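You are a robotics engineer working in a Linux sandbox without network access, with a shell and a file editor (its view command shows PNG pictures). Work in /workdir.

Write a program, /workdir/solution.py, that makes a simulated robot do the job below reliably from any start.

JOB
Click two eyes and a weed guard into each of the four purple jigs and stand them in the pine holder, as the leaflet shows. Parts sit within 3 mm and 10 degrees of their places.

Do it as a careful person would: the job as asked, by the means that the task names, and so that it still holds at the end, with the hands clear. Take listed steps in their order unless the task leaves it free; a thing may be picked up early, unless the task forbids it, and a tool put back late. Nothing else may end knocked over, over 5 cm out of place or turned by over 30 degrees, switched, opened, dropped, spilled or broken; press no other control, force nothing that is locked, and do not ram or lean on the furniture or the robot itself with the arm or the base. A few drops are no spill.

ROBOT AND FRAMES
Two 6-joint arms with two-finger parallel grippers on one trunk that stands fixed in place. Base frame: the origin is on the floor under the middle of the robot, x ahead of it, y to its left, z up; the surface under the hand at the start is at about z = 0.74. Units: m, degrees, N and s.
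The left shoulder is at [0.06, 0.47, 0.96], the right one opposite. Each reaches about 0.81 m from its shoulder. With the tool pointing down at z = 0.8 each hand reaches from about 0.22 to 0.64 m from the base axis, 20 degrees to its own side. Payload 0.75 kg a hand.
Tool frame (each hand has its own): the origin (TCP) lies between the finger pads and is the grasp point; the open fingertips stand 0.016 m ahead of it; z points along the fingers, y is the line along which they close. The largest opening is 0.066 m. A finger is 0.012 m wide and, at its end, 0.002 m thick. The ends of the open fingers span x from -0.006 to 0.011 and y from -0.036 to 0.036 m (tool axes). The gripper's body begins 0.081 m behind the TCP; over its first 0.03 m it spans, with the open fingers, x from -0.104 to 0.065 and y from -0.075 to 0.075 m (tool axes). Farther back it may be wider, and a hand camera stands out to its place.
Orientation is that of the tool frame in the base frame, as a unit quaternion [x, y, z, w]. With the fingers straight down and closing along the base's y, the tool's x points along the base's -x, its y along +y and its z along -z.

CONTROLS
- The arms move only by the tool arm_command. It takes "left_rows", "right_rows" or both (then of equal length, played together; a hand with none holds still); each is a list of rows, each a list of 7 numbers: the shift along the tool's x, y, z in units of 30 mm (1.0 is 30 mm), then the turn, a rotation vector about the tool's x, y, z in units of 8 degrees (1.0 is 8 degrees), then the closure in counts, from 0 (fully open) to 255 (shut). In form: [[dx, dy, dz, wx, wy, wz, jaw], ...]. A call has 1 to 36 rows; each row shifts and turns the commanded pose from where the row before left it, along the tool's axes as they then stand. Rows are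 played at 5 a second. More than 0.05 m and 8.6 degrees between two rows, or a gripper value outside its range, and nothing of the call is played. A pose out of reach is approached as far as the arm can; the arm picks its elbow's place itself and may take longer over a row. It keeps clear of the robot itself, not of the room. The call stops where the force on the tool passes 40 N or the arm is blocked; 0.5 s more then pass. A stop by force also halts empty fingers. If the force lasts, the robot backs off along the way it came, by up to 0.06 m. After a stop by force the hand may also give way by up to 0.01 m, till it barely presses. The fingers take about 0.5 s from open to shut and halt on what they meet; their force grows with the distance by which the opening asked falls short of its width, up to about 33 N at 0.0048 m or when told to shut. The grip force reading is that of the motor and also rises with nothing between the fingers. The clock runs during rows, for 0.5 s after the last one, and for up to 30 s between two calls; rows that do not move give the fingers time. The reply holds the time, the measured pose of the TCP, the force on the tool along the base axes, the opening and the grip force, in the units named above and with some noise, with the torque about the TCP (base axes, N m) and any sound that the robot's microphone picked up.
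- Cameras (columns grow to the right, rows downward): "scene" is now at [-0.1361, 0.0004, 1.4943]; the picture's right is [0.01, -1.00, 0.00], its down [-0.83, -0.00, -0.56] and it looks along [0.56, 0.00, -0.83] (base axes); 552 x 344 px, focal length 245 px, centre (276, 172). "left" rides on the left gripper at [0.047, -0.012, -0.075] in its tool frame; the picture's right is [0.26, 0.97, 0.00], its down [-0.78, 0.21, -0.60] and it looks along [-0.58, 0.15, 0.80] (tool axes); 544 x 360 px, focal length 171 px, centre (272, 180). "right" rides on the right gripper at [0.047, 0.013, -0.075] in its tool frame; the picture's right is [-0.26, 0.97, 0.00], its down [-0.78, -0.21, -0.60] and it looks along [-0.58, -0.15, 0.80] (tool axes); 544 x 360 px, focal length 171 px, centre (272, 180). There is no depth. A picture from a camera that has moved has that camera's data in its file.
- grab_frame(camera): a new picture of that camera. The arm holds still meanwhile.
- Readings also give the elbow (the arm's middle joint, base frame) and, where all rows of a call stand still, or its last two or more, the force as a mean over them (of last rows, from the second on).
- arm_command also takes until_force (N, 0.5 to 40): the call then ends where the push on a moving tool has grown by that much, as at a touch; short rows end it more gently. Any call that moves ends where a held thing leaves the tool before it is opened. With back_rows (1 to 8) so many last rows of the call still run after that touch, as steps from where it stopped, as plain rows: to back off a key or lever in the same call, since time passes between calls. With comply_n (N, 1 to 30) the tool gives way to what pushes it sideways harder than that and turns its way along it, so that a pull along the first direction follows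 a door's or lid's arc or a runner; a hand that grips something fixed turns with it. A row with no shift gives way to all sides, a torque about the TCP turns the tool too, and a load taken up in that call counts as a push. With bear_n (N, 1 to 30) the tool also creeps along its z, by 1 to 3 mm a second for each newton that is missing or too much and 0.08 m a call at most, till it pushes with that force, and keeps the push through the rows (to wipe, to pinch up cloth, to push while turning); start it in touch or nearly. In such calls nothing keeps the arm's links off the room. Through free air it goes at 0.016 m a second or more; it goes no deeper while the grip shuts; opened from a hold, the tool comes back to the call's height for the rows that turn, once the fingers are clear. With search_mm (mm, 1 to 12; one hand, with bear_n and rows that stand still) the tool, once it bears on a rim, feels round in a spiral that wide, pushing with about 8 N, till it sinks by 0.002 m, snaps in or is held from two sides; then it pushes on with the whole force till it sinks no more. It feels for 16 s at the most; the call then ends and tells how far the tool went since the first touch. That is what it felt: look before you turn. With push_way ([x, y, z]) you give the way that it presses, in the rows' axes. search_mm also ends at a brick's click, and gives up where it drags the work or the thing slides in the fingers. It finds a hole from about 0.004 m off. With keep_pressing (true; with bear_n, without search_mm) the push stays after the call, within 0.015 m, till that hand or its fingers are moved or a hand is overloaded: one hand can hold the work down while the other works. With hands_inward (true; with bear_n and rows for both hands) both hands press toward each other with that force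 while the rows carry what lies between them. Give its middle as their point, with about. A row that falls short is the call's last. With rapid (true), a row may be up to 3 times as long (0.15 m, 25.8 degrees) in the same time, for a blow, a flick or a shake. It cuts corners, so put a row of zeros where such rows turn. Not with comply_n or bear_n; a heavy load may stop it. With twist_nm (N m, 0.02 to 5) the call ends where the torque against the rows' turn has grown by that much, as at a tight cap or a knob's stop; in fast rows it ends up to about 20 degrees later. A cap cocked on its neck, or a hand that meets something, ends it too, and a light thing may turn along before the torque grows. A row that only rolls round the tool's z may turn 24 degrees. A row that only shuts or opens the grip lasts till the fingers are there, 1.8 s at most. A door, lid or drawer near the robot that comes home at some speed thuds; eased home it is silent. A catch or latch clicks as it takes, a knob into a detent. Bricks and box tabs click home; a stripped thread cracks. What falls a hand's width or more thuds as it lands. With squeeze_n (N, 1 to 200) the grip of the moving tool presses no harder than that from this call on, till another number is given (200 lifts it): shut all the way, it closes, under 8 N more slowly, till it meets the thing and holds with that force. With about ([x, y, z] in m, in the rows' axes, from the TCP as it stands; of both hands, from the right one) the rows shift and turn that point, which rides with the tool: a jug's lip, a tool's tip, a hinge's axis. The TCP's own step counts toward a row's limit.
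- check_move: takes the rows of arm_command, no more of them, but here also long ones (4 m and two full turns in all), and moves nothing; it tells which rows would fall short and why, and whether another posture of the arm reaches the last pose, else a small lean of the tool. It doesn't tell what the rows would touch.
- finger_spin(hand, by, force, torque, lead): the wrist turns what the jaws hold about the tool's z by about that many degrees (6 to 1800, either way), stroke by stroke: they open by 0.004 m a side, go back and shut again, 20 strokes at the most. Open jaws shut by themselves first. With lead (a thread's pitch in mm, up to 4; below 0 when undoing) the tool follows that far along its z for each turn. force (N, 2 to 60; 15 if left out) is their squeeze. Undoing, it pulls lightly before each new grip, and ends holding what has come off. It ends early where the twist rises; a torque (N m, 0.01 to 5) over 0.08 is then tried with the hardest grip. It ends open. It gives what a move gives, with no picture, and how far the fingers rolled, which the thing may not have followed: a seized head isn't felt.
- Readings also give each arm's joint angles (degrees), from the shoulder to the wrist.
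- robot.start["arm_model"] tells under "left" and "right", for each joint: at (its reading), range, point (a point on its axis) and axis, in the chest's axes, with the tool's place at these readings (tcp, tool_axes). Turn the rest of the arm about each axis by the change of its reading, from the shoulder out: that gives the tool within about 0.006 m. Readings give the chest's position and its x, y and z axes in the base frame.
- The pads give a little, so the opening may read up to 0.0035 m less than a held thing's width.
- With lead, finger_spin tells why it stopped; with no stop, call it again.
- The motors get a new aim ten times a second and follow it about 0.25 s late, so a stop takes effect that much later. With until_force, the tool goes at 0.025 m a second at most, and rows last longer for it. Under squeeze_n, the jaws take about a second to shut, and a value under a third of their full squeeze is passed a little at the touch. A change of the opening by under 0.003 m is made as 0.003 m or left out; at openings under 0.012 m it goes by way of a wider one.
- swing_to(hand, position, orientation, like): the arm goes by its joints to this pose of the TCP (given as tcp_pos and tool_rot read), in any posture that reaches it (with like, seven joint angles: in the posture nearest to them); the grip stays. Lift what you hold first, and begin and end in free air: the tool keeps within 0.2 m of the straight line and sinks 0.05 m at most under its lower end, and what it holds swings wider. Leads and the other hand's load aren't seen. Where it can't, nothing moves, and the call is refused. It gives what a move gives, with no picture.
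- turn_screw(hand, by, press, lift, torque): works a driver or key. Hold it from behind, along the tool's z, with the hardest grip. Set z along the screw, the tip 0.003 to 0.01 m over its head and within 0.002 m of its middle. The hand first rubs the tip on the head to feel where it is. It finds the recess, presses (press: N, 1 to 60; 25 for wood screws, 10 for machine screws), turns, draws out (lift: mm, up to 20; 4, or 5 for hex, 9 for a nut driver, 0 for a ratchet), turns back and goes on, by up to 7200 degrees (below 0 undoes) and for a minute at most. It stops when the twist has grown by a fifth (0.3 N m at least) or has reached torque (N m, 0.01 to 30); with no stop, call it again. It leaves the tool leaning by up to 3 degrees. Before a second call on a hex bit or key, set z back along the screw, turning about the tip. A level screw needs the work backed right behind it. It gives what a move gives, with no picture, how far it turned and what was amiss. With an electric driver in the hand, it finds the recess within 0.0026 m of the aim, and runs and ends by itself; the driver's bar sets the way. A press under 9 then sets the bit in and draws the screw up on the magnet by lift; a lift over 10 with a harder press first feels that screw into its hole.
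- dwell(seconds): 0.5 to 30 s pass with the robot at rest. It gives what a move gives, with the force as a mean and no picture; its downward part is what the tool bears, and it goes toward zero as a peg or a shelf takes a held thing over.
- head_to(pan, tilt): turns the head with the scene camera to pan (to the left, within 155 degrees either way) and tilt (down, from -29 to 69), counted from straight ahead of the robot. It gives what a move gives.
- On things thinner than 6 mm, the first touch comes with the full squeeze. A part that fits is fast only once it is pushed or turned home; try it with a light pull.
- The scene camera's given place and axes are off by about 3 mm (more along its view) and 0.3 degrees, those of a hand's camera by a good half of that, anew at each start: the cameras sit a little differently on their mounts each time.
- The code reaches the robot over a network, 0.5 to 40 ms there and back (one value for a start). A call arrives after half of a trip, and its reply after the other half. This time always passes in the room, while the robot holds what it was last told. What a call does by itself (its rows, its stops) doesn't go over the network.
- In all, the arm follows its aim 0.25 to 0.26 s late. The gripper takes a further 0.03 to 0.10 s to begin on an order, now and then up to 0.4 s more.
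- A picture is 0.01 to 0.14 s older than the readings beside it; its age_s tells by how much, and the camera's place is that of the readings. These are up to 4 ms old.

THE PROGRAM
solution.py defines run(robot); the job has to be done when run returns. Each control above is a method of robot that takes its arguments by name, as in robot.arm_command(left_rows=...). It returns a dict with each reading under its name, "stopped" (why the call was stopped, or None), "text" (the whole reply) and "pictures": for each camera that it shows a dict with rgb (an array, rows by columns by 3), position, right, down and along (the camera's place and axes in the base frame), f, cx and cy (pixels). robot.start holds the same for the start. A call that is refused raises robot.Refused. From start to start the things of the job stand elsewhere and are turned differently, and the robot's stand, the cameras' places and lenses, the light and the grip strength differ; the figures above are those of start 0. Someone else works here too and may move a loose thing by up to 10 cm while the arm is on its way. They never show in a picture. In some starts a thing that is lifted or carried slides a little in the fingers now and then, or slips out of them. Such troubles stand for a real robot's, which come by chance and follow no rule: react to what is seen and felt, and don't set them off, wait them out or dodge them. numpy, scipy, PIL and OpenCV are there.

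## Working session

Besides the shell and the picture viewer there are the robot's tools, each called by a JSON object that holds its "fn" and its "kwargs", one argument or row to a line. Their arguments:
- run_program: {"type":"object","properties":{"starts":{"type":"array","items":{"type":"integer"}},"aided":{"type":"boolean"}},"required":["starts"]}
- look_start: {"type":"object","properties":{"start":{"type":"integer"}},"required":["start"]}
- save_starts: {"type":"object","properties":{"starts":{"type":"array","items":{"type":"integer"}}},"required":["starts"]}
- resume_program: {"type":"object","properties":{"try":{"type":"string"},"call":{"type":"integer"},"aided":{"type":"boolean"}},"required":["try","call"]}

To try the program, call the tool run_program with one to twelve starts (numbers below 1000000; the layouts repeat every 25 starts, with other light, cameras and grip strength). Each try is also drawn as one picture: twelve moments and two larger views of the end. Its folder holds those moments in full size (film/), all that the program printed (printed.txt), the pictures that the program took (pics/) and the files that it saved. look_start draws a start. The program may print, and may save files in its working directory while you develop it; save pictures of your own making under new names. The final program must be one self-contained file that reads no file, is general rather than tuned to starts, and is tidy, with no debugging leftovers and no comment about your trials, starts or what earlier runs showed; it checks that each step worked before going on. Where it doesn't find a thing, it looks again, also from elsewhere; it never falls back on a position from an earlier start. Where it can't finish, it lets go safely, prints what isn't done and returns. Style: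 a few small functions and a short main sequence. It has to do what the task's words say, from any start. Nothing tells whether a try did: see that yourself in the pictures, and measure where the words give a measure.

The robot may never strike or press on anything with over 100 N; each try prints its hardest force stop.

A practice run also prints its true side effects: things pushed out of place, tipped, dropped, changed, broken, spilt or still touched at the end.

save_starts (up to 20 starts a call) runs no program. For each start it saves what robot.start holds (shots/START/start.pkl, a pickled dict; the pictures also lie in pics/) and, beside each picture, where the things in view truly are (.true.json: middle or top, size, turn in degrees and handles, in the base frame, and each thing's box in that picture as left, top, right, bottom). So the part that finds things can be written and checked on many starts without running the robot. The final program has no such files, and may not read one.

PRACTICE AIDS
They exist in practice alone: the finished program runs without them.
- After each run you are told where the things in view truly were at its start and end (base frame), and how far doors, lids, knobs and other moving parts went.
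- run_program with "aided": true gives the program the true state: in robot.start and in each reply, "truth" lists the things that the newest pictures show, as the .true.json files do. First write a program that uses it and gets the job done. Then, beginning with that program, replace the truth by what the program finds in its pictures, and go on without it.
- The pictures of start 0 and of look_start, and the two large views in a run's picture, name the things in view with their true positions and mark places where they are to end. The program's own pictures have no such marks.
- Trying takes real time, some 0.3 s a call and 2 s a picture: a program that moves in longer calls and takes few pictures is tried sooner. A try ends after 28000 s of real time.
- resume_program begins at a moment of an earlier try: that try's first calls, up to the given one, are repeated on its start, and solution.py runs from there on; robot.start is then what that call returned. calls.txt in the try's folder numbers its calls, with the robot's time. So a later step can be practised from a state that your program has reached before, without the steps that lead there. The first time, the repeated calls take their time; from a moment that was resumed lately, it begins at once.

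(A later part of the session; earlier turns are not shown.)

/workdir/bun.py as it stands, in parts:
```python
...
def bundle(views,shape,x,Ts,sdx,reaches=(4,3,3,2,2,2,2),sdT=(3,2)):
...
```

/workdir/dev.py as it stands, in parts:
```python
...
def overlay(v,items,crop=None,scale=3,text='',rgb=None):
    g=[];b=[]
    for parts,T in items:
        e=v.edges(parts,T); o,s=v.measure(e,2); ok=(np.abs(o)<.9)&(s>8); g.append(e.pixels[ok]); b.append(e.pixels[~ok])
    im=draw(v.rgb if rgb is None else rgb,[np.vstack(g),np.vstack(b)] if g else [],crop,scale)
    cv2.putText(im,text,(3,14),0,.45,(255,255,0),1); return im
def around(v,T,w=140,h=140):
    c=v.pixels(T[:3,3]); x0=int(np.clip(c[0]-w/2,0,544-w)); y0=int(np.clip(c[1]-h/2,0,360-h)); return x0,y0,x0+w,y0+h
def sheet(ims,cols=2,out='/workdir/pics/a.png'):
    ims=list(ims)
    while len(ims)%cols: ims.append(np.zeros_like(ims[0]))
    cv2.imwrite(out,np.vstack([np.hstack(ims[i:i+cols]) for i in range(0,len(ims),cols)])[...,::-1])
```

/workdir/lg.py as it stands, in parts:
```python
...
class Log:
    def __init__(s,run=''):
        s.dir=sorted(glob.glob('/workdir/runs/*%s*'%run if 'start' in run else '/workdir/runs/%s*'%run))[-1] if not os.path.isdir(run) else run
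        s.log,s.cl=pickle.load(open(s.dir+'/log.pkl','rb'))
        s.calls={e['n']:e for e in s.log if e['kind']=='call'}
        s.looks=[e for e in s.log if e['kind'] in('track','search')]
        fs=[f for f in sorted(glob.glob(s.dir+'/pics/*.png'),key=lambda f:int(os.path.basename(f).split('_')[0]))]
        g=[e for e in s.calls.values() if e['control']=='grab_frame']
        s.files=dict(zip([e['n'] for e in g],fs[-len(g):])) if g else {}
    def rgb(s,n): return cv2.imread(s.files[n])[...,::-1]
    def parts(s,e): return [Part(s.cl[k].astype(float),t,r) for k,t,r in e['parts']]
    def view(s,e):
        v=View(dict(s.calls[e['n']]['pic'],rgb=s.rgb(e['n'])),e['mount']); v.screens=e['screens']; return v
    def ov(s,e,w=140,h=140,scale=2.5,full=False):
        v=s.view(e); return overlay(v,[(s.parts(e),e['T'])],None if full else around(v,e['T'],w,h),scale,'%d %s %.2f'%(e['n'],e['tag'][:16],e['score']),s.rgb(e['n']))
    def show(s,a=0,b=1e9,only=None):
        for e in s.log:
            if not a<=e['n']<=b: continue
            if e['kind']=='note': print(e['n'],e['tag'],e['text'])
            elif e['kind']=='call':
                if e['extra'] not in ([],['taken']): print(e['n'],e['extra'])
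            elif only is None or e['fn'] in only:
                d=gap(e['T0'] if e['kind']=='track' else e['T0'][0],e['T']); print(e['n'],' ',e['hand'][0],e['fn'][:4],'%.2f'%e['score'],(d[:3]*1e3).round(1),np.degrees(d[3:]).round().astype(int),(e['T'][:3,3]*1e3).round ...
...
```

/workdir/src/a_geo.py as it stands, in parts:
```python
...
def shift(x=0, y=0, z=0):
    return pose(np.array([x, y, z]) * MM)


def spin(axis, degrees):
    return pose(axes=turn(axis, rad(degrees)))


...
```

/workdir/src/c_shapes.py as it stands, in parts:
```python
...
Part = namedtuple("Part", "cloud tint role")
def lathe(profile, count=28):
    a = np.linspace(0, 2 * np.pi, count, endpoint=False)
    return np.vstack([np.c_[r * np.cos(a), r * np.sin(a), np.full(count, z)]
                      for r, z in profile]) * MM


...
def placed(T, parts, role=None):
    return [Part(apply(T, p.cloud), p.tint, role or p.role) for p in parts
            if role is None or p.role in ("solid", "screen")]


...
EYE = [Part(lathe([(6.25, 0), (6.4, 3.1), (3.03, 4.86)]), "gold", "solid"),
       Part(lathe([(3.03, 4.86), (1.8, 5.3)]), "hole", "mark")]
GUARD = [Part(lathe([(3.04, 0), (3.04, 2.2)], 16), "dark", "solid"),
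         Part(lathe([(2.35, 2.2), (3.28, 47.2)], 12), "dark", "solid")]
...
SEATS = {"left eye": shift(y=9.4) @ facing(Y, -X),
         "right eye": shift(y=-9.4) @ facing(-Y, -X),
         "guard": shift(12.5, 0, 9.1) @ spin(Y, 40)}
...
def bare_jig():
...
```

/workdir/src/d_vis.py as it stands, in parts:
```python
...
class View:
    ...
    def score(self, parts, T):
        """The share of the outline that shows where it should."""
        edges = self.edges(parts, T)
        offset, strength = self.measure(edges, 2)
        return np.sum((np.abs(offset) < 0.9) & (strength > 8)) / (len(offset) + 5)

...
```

{"fn": "run_program", "kwargs": {
  "starts": [2,4,21],
  "aided": true
}}

```text
start 2: the program ran to its end; ended at 785 s after 554 calls; force stops 0; side effects: none; picture: runs/026_start2/film.png
truly, at the start (base frame, m): pine jig holder middle [0.433, 0.147, 0.756], turned -179.0 degrees; musky jig middle [0.361, 0.357, 0.764], turned -52.0 degrees; musky jig middle [0.399, 0.379, 0.764], turned -57.0 degrees; musky jig middle [0.436, 0.412, 0.764], turned -50.0 degrees; musky jig middle [0.474, 0.434, 0.764], turned -55.0 degrees; stem eye middle [0.37, -0.121, 0.763], turned -95.0 degrees; stem eye middle [0.425, -0.126, 0.763], turned -95.0 degrees; long weed guard middle [0.495, -0.126, 0.785], turned -95.0 degrees; stem eye middle [0.366, -0.16, 0.763], turned -95.0 degrees; stem eye middle [0.421, -0.166, 0.763], turned -95.0 degrees; long weed guard middle [0.491, -0.17, 0.785], turned -95.0 degrees; stem eye middle [0.363, -0.2, 0.763], turned -95.0 degrees; stem eye middle [0.417, -0.205, 0.763], turned -95.0 degrees; long weed guard middle [0.487, -0.214, 0.785], turned -95.0 degrees; stem eye middle [0.359, -0.24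, 0.763], turned -95.0 degrees; stem eye middle [0.414, -0.245, 0.763], turned -95.0 degrees
truly, at the end (base frame, m): pine jig holder middle [0.433, 0.147, 0.756], turned -179.0 degrees; musky jig middle [0.538, 0.144, 0.779], turned -88.0 degrees; musky jig middle [0.468, 0.141, 0.779], turned -87.0 degrees; musky jig middle [0.436, 0.412, 0.764], turned -50.0 degrees; musky jig middle [0.474, 0.434, 0.764], turned -55.0 degrees; stem eye middle [0.546, 0.178, 0.771], turned -88.0 degrees; stem eye middle [0.528, 0.177, 0.771], turned 92.0 degrees; long weed guard middle [0.538, 0.148, 0.795], turned -154.0 degrees; stem eye middle [0.476, 0.176, 0.771], turned -87.0 degrees; stem eye middle [0.457, 0.175, 0.771], turned -87.0 degrees; long weed guard middle [0.468, 0.145, 0.795], turned -130.0 degrees; long weed guard middle [0.486, -0.216, 0.785], turned -95.0 degrees; long weed guard middle [0.482, -0.26, 0.785], turned -95.0 degrees; jig board middle [0.409, 0.394, 0.747], turned -54.0 degrees; towel tray middle [0.435, -0.657, 0.751], turned -90.0 degrees; eye and guard board middle [0.428, -0.189, 0.752], turned -95.0 degrees
calls 554

start 4: the program ran to its end; ended at 552 s after 399 calls; force stops 0; side effects: wj jig2 is still touched; picture: runs/026_start4/film.png
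truly, at the start (base frame, m): pine jig holder middle [0.457, 0.102, 0.756], turned 51.0 degrees; musky jig middle [0.422, 0.431, 0.764], turned -102.0 degrees; musky jig middle [0.463, 0.416, 0.764], turned -107.0 degrees; musky jig middle [0.513, 0.409, 0.764], turned -100.0 degrees; musky jig middle [0.554, 0.394, 0.764], turned -105.0 degrees; stem eye middle [0.407, -0.109, 0.763], turned -95.0 degrees; stem eye middle [0.462, -0.114, 0.763], turned -95.0 degrees; long weed guard middle [0.532, -0.115, 0.785], turned -95.0 degrees; stem eye middle [0.403, -0.149, 0.763], turned -95.0 degrees; stem eye middle [0.458, -0.154, 0.763], turned -95.0 degrees; long weed guard middle [0.528, -0.159, 0.785], turned -95.0 degrees; stem eye middle [0.399, -0.189, 0.763], turned -95.0 degrees; stem eye middle [0.454, -0.194, 0.763], turned -95.0 degrees; long weed guard middle [0.523, -0.203, 0.785], turned -95.0 degrees; stem eye middle [0.395, -0.228, 0.763], turned -95.0 degrees; stem eye middle [0.45, -0.234, 0.763], turned -95.0 degrees
truly, at the end (base frame, m): pine jig holder middle [0.457, 0.102, 0.756], turned 51.0 degrees; musky jig middle [0.386, 0.025, 0.779], turned 142.0 degrees; musky jig middle [0.427, -0.028, 0.957], turned -20.0 degrees; musky jig middle [0.513, 0.409, 0.764], turned -100.0 degrees; musky jig middle [0.554, 0.394, 0.764], turned -105.0 degrees; stem eye middle [0.407, -0.003, 0.771], turned 142.0 degrees; stem eye middle [0.418, 0.011, 0.771], turned 142.0 degrees; long weed guard middle [0.389, 0.023, 0.795], turned 118.0 degrees; stem eye middle [0.456, -0.156, 0.763], turned -95.0 degrees; stem eye middle [0.398, -0.191, 0.763], turned -95.0 degrees; stem eye middle [0.395, -0.231, 0.763], turned -95.0 degrees; eye and guard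 board middle [0.465, -0.177, 0.752], turned -95.0 degrees; jig leaflet middle [0.783, 0.132, 0.873], turned -89.0 degrees
EXC in take_over:right 399 Trouble('the right arm cannot reach that far')
y", line 926, in take_over
    close_on(meet(rig, taker, grip.pose), grip, "jig", giver.load.fitted)
    ~~~~~~~~^^^^^^^^^^^^^^^^^^^^^^^^^^^^^^^^^^^^^^^^^^^^^^^^^^^^^^^^^^^^^
  File "solution.py", line 834, in close_on
    target.align(grip.pose, 0.8)
    ~~~~~~~~~~~~^^^^^^^^^^^^^^^^
  File "solution.py", line 788, in align
    self.arm.settle(wanted @ inv(self.in_hand), max(within, 0.8), 2)
    ~~~~~~~~~~~~~~~^^^^^^^^^^^^^^^^^^^^^^^^^^^^^^^^^^^^^^^^^^^^^^^^^
  File "solution.py", line 260, in settle
    self.move(T)
    ~~~~~~~~~^^^
  File "solution.py", line 255, in move
    raise Trouble(f"the {self.name} arm cannot reach that far")
<run_path>.Trouble: the right arm cannot reach that far

calls 399

start 21: the program ran to its end; ended at 275 s after 197 calls; force stops 0; side effects: wj jig1 is still touched; wj guard1 is still touched; picture: runs/026_start21/film.png
truly, at the start (base frame, m): pine jig holder middle [0.534, 0.051, 0.756], turned -23.0 degrees; musky jig middle [0.488, 0.387, 0.764], turned -107.0 degrees; musky jig middle [0.527, 0.369, 0.764], turned -112.0 degrees; musky jig middle [0.576, 0.358, 0.764], turned -105.0 degrees; musky jig middle [0.615, 0.339, 0.764], turned -110.0 degrees; stem eye middle [0.481, -0.138, 0.763], turned -95.0 degrees; stem eye middle [0.536, -0.142, 0.763], turned -95.0 degrees; long weed guard middle [0.607, -0.142, 0.785], turned -95.0 degrees; stem eye middle [0.478, -0.178, 0.763], turned -95.0 degrees; stem eye middle [0.533, -0.182, 0.763], turned -95.0 degrees; long weed guard middle [0.603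, -0.186, 0.785], turned -95.0 degrees; stem eye middle [0.475, -0.218, 0.763], turned -95.0 degrees; stem eye middle [0.53, -0.222, 0.763], turned -95.0 degrees; long weed guard middle [0.6, -0.229, 0.785], turned -95.0 degrees; stem eye middle [0.472, -0.257, 0.763], turned -95.0 degrees; stem eye middle [0.527, -0.262, 0.763], turned -95.0 degrees
truly, at the end (base frame, m): pine jig holder middle [0.534, 0.051, 0.756], turned -23.0 degrees; musky jig middle [0.503, 0.002, 0.943], turned 0.0 degrees; musky jig middle [0.527, 0.369, 0.764], turned -112.0 degrees; musky jig middle [0.576, 0.358, 0.764], turned -105.0 degrees; musky jig middle [0.615, 0.339, 0.764], turned -110.0 degrees; stem eye middle [0.475, 0.014, 0.924], turned -112.0 degrees; stem eye middle [0.479, -0.002, 0.917], turned 33.0 degrees; long weed guard middle [0.474, -0.054, 1.009], turned -43.0 degrees; stem eye middle [0.478, -0.178, 0.763], turned -95.0 degrees; stem eye middle [0.533, -0.182, 0.763], turned -95.0 degrees; long weed guard middle [0.603, -0.185, 0.785], turned -95.0 degrees; stem eye middle [0.475, -0.218, 0.763], turned -95.0 degrees; stem eye middle [0.53, -0.222, 0.763], turned -95.0 degrees; long weed guard middle [0.6, -0.229, 0.785], turned -95.0 degrees; stem eye middle [0.472, -0.257, 0.763], turned -95.0 degrees; stem eye middle [0.527, -0.262, 0.763], turned -95.0 degrees
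EXC in fit:right,guard 197 Trouble('the right arm cannot reach that far')

    ~~~^^^^^^^^^^^^^^^^^^^^^
  File "solution.py", line 1098, in g
    try: return f(*a,**k)
                ~^^^^^^^^
  File "solution.py", line 964, in fit
    target.align(seat @ shift(z=height) @ across, height / 10)
    ~~~~~~~~~~~~^^^^^^^^^^^^^^^^^^^^^^^^^^^^^^^^^^^^^^^^^^^^^^
  File "solution.py", line 788, in align
    self.arm.settle(wanted @ inv(self.in_hand), max(within, 0.8), 2)
    ~~~~~~~~~~~~~~~^^^^^^^^^^^^^^^^^^^^^^^^^^^^^^^^^^^^^^^^^^^^^^^^^
  File "solution.py", line 260, in settle
    self.move(T)
    ~~~~~~~~~^^^
  File "solution.py", line 255, in move
    raise Trouble(f"the {self.name} arm cannot reach that far")
<run_path>.Trouble: the right arm cannot reach that far

calls 197
```

```bash
cd /workdir; cat > sm.py <<'E'
# compact per-step summary of a run
from lg import *
def summary(run,only=None):
    l=Log(run); seg=[]
    for e in l.log:
        if e['kind']=='note' and e['text']=='begin': seg.append(dict(tag=e['tag'],n=e['n'],al=0,notes=[],sc=[],push=[],ins=[]))
        elif not seg: continue
        elif e['kind']=='note':
            t=e['text']
            if t.startswith('align'): seg[-1]['al']+=1; seg[-1]['last']=t[6:]; seg[-1]['p']=0
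            elif t.startswith('push'):
                w=t.split(); 
                if not seg[-1].get('p'): seg[-1]['push'].append('')
                seg[-1]['p']=1; seg[-1]['push'][-1]='d%.0f l%.1f f%.0f%s'%(float(w[1]),float(w[2]),float(w[3]),'*' if 'snap' in t else '')
            else: seg[-1]['notes'].append(t[:90])
        elif e['kind']=='call':
            x=[y for y in e['extra'] if y!='taken' and 'snap' not in y]
            if x: seg[-1]['notes'].append('%d:%s'%(e['n'],x))
        elif e['fn']=='inspect': seg[-1]['ins'].append(e['score'])
        else: seg[-1]['sc'].append(e['score'])
    for s in seg:
        if only is None or only(s): print(s['n'],s['tag'],'al%d'%s['al'],'sc%.2f'%min(s['sc'] or [9]),'in%.2f'%min(s['ins'] or [9]),'|'.join(s['push']),' '.join(s['notes']))
    return l
if __name__=='__main__':
    for r in sys.argv[1:]: print(r); summary(r)
E
python sm.py 026_start2 026_start4 026_start21 | cut -c1-220
```

```text
026_start2
2 fetch_jig:left al8 sc0.76 in0.78  width 22.40
35 fetch_part:right,eye al3 sc0.89 in0.71  width 11.40
48 fit:right,left eye al3 sc0.70 in0.67 d28 l-2.2 f22* 
71 take_over:right al8 sc0.78 in0.74  width 7.30
102 take_over:left al5 sc0.82 in0.68  width 22.40
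124 fetch_part:right,eye al4 sc0.91 in0.83  width 11.40
140 fit:right,right eye al4 sc0.81 in0.73 d29 l-2.8 f24* 
167 fetch_part:right,guard al7 sc0.94 in0.86  width 4.60
193 fit:right,guard al0 sc0.73 in0.73  EXC Trouble('the right arm cannot reach that far')
026_start4
2 fetch_jig:left al5 sc0.78 in0.76  width 22.80
25 fetch_part:right,eye al5 sc0.89 in0.77  width 11.50
44 fit:right,left eye al5 sc0.70 in0.73 d36 l-4.4 f25* 
73 take_over:right al6 sc0.71 in0.80  width 7.40
96 take_over:left al5 sc0.79 in0.68  width 22.80
120 fetch_part:right,eye al5 sc0.90 in0.77  width 11.50
138 fit:right,right eye al6 sc0.71 in0.70 d37 l-3.7 f23* 
172 fetch_part:right,guard al4 sc0.93 in0.85  width 4.80
190 fit:right,guard al9 sc0.68 in0.72 d12 l6.0 f9|d34 l0.4 f14* 
234 take_over:right al6 sc0.71 in0.72  width 7.40
262 take_over:left al7 sc0.55 in0.48  width 4.80
291 stand:left al3 sc0.83 in0.37  down [1.5 0.2] [-1.3 -0.4 -0.2 -1.9 -1.8 -2.5] stands 0.83 [4.9 3.3]
308 fetch_jig:left al4 sc0.79 in0.76  width 22.60
328 fetch_part:right,eye al5 sc0.91 in0.81  width 11.50
347 fit:right,left eye al6 sc0.81 in0.74 d18 l-3.0 f16* 
374 take_over:right al8 sc0.54 in0.86  EXC Trouble('the right arm cannot reach that far')
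026_start21
2 fetch_jig:left al8 sc0.76 in0.78  width 22.40
35 fetch_part:right,eye al3 sc0.89 in0.71  width 11.40
48 fit:right,left eye al3 sc0.70 in0.67 d28 l-2.2 f22* 
71 take_over:right al8 sc0.78 in0.74  width 7.30
102 take_over:left al5 sc0.82 in0.68  width 22.40
124 fetch_part:right,eye al4 sc0.91 in0.83  width 11.40
140 fit:right,right eye al4 sc0.81 in0.73 d29 l-2.8 f24* 
167 fetch_part:right,guard al7 sc0.94 in0.86  width 4.60
193 fit:right,guard al0 sc0.73 in0.73  EXC Trouble('the right arm cannot reach that far')
```

```bash
cd /workdir; sed -i "s|    def __init__(s,run=''):|    def __init__(s,run=''):\n        if run and os.path.isdir('/workdir/runs/'+run): run='/workdir/runs/'+run|" lg.py; python sm.py 026_start2 | cut -c1-220; ls -l --time-style=full-iso runs/026*/log.pkl; python - <<'E'
from lg import *
l=Log('026_start21'); l.show(193); r=l.calls[196]['r']; print([c['r'].get('right_joint angles') for c in l.calls.values() if c['n']>193])
l=Log('026_start4'); l.show(374); print([c['r'].get('right_joint angles') for c in l.calls.values() if c['n']>393])
l.show(291,308)
E
```

```text
026_start2
2 fetch_jig:left al4 sc0.87 in0.90  width 22.30
22 fetch_part:right,eye al4 sc0.89 in0.80  width 11.50
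39 fit:right,left eye al10 sc0.76 in0.70 d15 l3.6 f16|d12 l3.5 f15|d33 l-2.2 f23* 
89 take_over:right al5 sc0.82 in0.84  width 7.40
111 take_over:left al6 sc0.80 in0.76  width 22.60
136 fetch_part:right,eye al4 sc0.91 in0.83  width 11.50
153 fit:right,right eye al4 sc0.76 in0.73 d25 l-2.8 f17* 
177 fetch_part:right,guard al4 sc0.93 in0.82  width 4.70
195 fit:right,guard al4 sc0.68 in0.34 d28 l1.3 f14* 
221 take_over:right al5 sc0.59 in0.36  width 7.10
245 take_over:left al3 sc0.66 in0.69  width 4.70
262 stand:left al5 sc0.74 in0.62  down [0.4 0.3] [-0.1  0.4 -0.1  3.5 -3.2 -0.6] stands 0.75 [2.2 1.9]
284 fetch_jig:left al3 sc0.88 in0.88  width 22.60
303 fetch_part:right,eye al3 sc0.91 in0.83  width 11.50
317 fit:right,left eye al5 sc0.76 in0.72 d29 l-2.3 f21* 
345 take_over:right al4 sc0.84 in0.82  width 7.40
364 take_over:left al6 sc0.79 in0.72  width 22.60
390 fetch_part:right,eye al5 sc0.92 in0.83  width 11.50
410 fit:right,right eye al4 sc0.83 in0.65 d33 l-3.3 f19* 
438 fetch_part:right,guard al4 sc0.93 in0.86  width 4.70
455 fit:right,guard al4 sc0.73 in0.68 d16 l1.6 f8* 
477 take_over:right al4 sc0.63 in0.70  width 7.40
497 take_over:left al7 sc0.58 in0.58  width 4.70
524 stand:left al7 sc0.74 in0.55  down [3.1 0.8] [  2.8   0.8   0.4   2.6 -14.2  -1.7] stands 0.74 [1.2 2.3]
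-rw-r--r-- 1 agent agent 2124593 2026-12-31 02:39:42.565095964 +0000 runs/026_start2/log.pkl
-rw-r--r-- 1 agent agent  766309 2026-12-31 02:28:25.145067391 +0000 runs/026_start21/log.pkl
-rw-r--r-- 1 agent agent 1566015 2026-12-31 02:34:30.525082803 +0000 runs/026_start4/log.pkl
193   r insp 0.86 [0.8 0.1 0.8] [ 0 -1  0] [10.9  0.  29.5]
193 fit:right,guard begin
195   l insp 0.73 [-0.5 -0.2  0.7] [ 0  0 -1] [1.6 0.1 9.4]
197   r insp 0.86 [-0.3 -0.1  0.2] [ 0 -1  0] [10.6 -0.1 29.7]
197   r find 0.73 [-10.7   1.    2.8] [-8  7 -5] [ 10.7   3.3 117.6]
197 fit:right,guard EXC Trouble('the right arm cannot reach that far')
[[32.7, 54.9, 0.0, 42.3, -7.0, 65.8, 23.2], None, [36.0, 28.8, 0.0, 63.6, 28.6, 64.0, -13.8], None]
374 take_over:right begin
378   l insp 0.86 [ 0.2 -0.5 -0.9] [0 1 0] [ 2.6 -0.5  8.6]
380   r find 0.90 [ 3.6 -6.7 10.1] [5 3 2] [33.  -6.6 99.9]
382   r upda 0.81 [2.1 0.3 0.1] [4 0 2] [31.3 -0.4 59.9]
382 take_over:right align [-2.  -2.6 -1.6] [-3.7 -0.3 -1.7]
384   r upda 0.72 [ 1.2  1.2 -1. ] [4 0 2] [31.1  0.5 32.2]
384 take_over:right align [-1.9 -1.9  0.1] [-4.1 -0.2 -1.8]
386   r upda 0.71 [-0.1  0.2 -0.5] [3 0 1] [29.   1.1 31.9]
386 take_over:right align [ 0.  -2.1  0.5] [-3.1 -0.1 -1.4]
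388   r upda 0.69 [-0.5  0.7 -0.1] [2 0 2] [27.7  0.7 32.8]
388 take_over:right align [ 1.3 -1.3 -0.4] [-2.3 -0.  -1.6]
390   r upda 0.59 [0.7 0.1 0.3] [4 0 1] [29.9  0.1 18.8]
390 take_over:right align [-0.9 -0.7 -0.5] [-4.  -0.1 -1.5]
393   r upda 0.60 [ 0.   0.7 -0.6] [ 3 -1  2] [29.7  2.7 15.2]
393 take_over:right align [-1.2 -2.5  4.1] [-2.5  1.6 -1.5]
396   r upda 0.56 [-1.3  0.9  0.5] [4 0 1] [29.8  0.2 20.7]
396 take_over:right align [-0.7 -1.4 -2.4] [-4.2 -0.2 -0.6]
399   r upda 0.54 [ 0.5 -0.6  0.8] [5 1 2] [33.4 -1.1 20.6]
399 take_over:right align [-3.8  0.1 -3.2] [-4.9 -1.5 -1.3]
399 take_over:right EXC Trouble('the right arm cannot reach that far')
[[48.7, 42.4, 0.0, 42.9, 5.7, 87.6, 67.7], [48.7, 42.4, 0.0, 42.8, 5.7, 87.4, 67.8], None, [48.9, 49.3, 0.0, 29.8, 4.3, 97.4, 69.3], [49.1, 49.4, 0.0, 29.6, 4.1, 97.3, 69.6], None]
291   l insp 0.48 [ 1.5 -0.3 -3.3] [0 0 0] [-15.9  -2.   35.5]
291 stand:left begin
294   l insp 0.44 [ 0.2 -0.4 -1. ] [-4 -1  1] [-17.1  -2.1  37.7]
294   l find 0.97 [ -5.5 -14.3  -3.4] [ 3 -2  0] [-17.1  -6.1  82.6]
296   l insp 0.44 [ 0.8 -1.  -3. ] [-2 -1  1] [-16.6  -2.7  35.8]
296   l upda 0.91 [ 0.9  1.7 -0.5] [0 0 0] [-13.5   4.9  60.3]
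296 stand:left align [-1.5  1.3 -1.2] [ 0.1  0.1 -0.1]
299   l insp 0.37 [ 1.1 -1.3 -3.8] [-1 -1  1] [-16.2  -3.   34.9]
299   l upda 0.91 [0.1 0.7 0.1] [0 0 0] [-14.8   0.3  48.3]
299 stand:left align [-1.1 -0.6  1.1] [0.1 0.4 0. ]
302   l insp 0.40 [ 1.1 -1.  -3.2] [-2 -1  1] [-16.3  -2.7  35.5]
302   l upda 0.90 [ 0.2  0.1 -0.1] [0 0 0] [-16.3   0.9  47.2]
302 stand:left align [-0.1  0.6 -0.1] [ 0.3  0.3 -0.2]
304   l insp 0.39 [ 1.1 -1.  -3.4] [-2  0  0] [-16.2  -2.7  35.3]
304   l upda 0.91 [ 0.2  0.2 -0.2] [0 0 0] [-15.9  -1.7  38.3]
304 stand:left down [1.5 0.2] [-1.3 -0.4 -0.2 -1.9 -1.8 -2.5]
308   l upda 0.86 [-2.7 -3.1 -0.3] [0 0 0] [-15.6  -3.1 109.1]
308   l stan 0.83 [-0.6  1.3  2. ] [ 2 -3 -1] [-16.2  -1.8 111.1]
308 stand:left stands 0.83 [4.9 3.3]
308 fetch_jig:left begin
```

```bash
cd /workdir; python - <<'E'
from lg import *
l=Log('026_start4')
E=[e for e in l.looks if e['n'] in (380,382,384,390,399) and e['hand']=='right']+[e for e in l.looks if e['n'] in (291,302)and e['fn']=='inspect']+[e for e in l.looks if e['n'] in (308,) and e['fn']=='stand']+[e for e in l.looks if e['n'] in (304,) and e['fn']=='update']
sheet([l.ov(e,220,170,2) for e in E],3)
E
```

```text
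(no output)
```

View /workdir/pics/a.png

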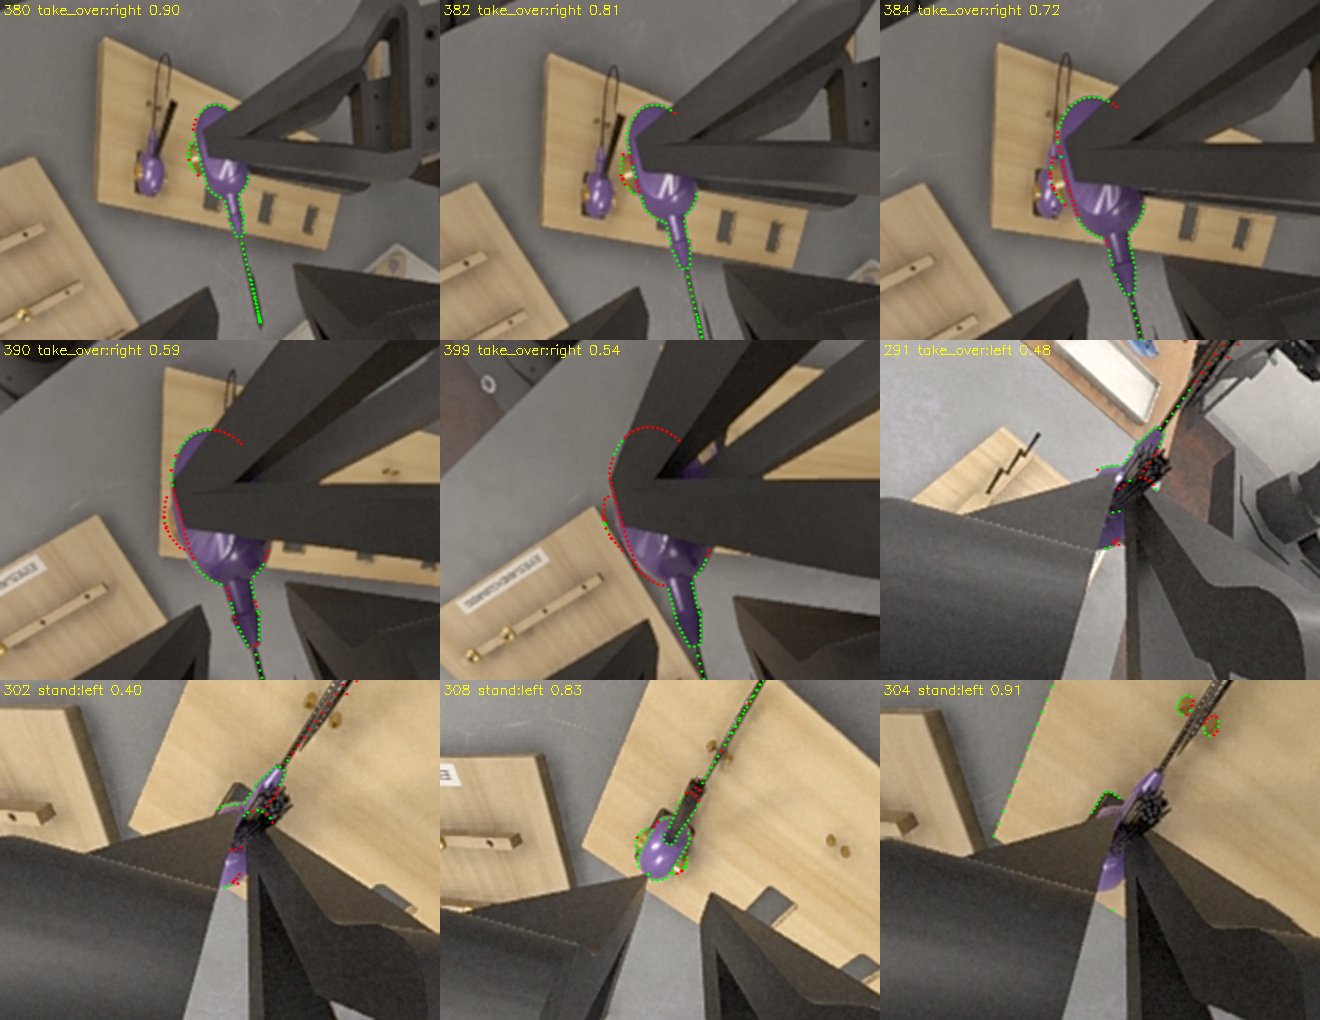

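```bash
cd /workdir; cat > t3.py <<'E'
from bun import *
np.set_printoptions(precision=2)
E=[];V=[];RG=[];scr=[]
for run,ns in (('026_start2',((221,236),(245,256),(477,490),(497,508))),('026_start4',((234,244),(262,272)))):
    l=Log(run)
    for a,b in ns:
        for e in [e for e in l.looks if a<e['n']<b and e['fn'] in('find','update')][:3]:
            E.append(e);V.append(l.view(e));RG.append(l.rgb(e['n']));scr.append([p for p in l.parts(e) if p.role=='screen'])
def shape(x,m):
    S=shift(x[0],0,x[1])@spin(Y,x[2])
    G=[GUARD[0],Part(lathe([(2.35,2.2),(x[3],x[4])],12),'dark','solid')]
    return bare_jig()+scr[m]+placed(SEATS['left eye'],EYE)+placed(SEATS['right eye'],EYE)+placed(S,G)
x,sd,Ts=bundle(V,shape,[13.5,9.8,49,3.28,47.2],[e['T'] for e in E],[2,2,10,1,2],(5,4,4,3,3,3,2,2,2,2,2),(3,4))
print(x,sd)
sheet([overlay(v,[(shape(x,m),T)],around(v,T@shift(30,0,10),150,130),1.5,'%.2f'%v.score(shape(x,m),T),r) for m,(v,T,r) in enumerate(zip(V,Ts,RG))],6)
E
python t3.py
```

```text
[12.84 10.25 49.79  3.07 48.  ] [0.38 0.5  0.45 0.03 0.58]
```

View /workdir/pics/a.png

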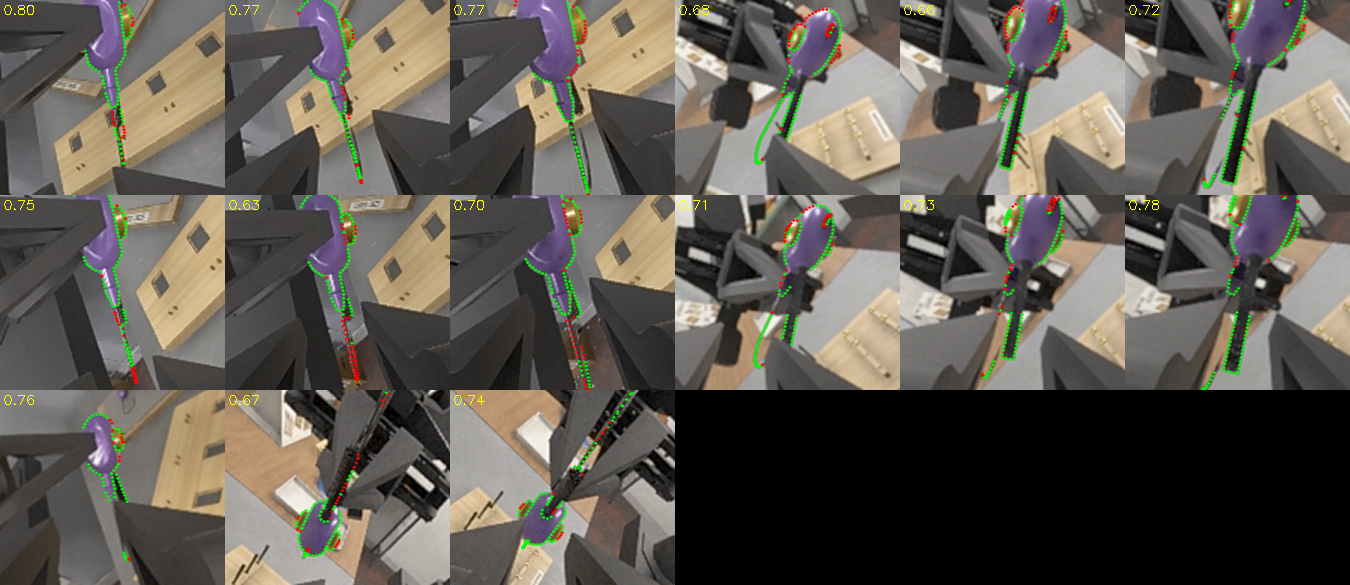

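```bash
cd /workdir; cat > pp.py <<'E'
from lg import *
for r in sys.argv[1:]:
    l=Log(r); row=''; last=''
    for e in l.log:
        if e['kind']!='note': continue
        t=e['text']
        if t.startswith('push'):
            w=t.split()
            if not row: row='%s %4d %-6s %s '%(r[4:],e['n'],e['tag'][10:16],last)
            row+=' %.0f:%.1f/%.0f%s'%(float(w[1]),float(w[2]),float(w[3]),'*' if 'snap' in t else '')
        else:
            if row: print(row); row=''
            if t.startswith('align'): last=t[6:].split(']')[0]+']'
    if row: print(row)
E
python pp.py 026_start2 026_start4 026_start21
```

```text
start2   55 left e [ 0.5 -0.4 -0.4]  6:3.7/13 9:3.8/14 12:3.2/13 15:3.6/16
start2   66 left e [-0.5  0.  -0. ]  6:3.6/12 9:3.6/14 12:3.5/15
start2   77 left e [-0.3  0.4 -0.1]  6:3.2/12 9:0.2/12 12:-1.1/15 15:-0.7/16 18:-0.9/18 21:-1.3/17 25:-1.2/20 29:-1.4/22 33:-2.2/23*
start2  167 right  [ 0.2  0.6 -0.1]  6:3.2/11 9:0.6/10 12:-1.7/11 15:-1.6/14 18:-1.7/15 21:-1.8/16 25:-2.8/17*
start2  210 guard  [-0.4  0.4 -0.7]  5:5.1/5 8:3.1/7 11:2.9/6 14:2.7/8 17:2.8/10 20:2.3/11 24:1.8/13 28:1.3/14*
start2  334 left e [0.3 0.2 0.4]  6:3.5/13 9:0.7/13 12:-1.3/14 15:-1.1/16 18:-1.1/15 21:-1.3/18 25:-1.6/19 29:-2.3/21*
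start2  426 right  [ 0.6 -0.1  0.4]  6:3.4/10 9:-0.2/11 12:-1.8/11 15:-1.7/12 18:-1.5/14 21:-1.4/15 25:-1.8/18 29:-1.7/19 33:-3.3/19*
start2  470 guard  [0.4 0.2 0.8]  7:6.7/8 10:5.9/7 13:2.6/8 16:1.6/8*
start4   60 left e [-0.  -0.2 -0.7]  5:3.1/13 8:0.4/13 11:-2.0/13 14:-2.7/13 17:-2.6/15 20:-2.9/17 24:-2.9/19 28:-3.2/21 32:-3.2/23 36:-4.4/25*
start4  159 right  [ 0.2 -0.1 -0.4]  6:2.8/11 9:0.0/12 12:-2.1/13 15:-2.2/14 18:-2.3/15 21:-2.6/17 25:-2.6/18 29:-2.9/21 33:-2.9/20 37:-3.7/23*
start4  213 guard  [ 0.1 -0.4  0.2]  6:6.0/7 9:5.9/7 12:6.0/9
start4  222 guard  [0.1 0.5 0.6]  7:3.8/6 10:2.6/7 13:2.1/7 16:2.0/8 19:1.8/10 22:1.8/11 26:1.6/12 30:1.2/14 34:0.4/14*
start4  366 left e [-0.1  0.2 -0. ]  6:3.0/11 9:0.5/13 12:-2.1/14 15:-2.2/14 18:-3.0/16*
start21   60 left e [-0.1 -0.1 -0.9]  5:4.7/16 8:2.0/17 11:-1.0/17 14:-1.4/17 17:-1.5/18 20:-1.3/20 24:-1.3/22 28:-2.2/22*
start21  156 right  [-0.1 -0.1 -0.1]  6:3.0/15 9:1.0/14 12:-1.9/15 15:-1.6/18 18:-2.0/20 21:-2.2/20 25:-2.2/22 29:-2.8/24*
```

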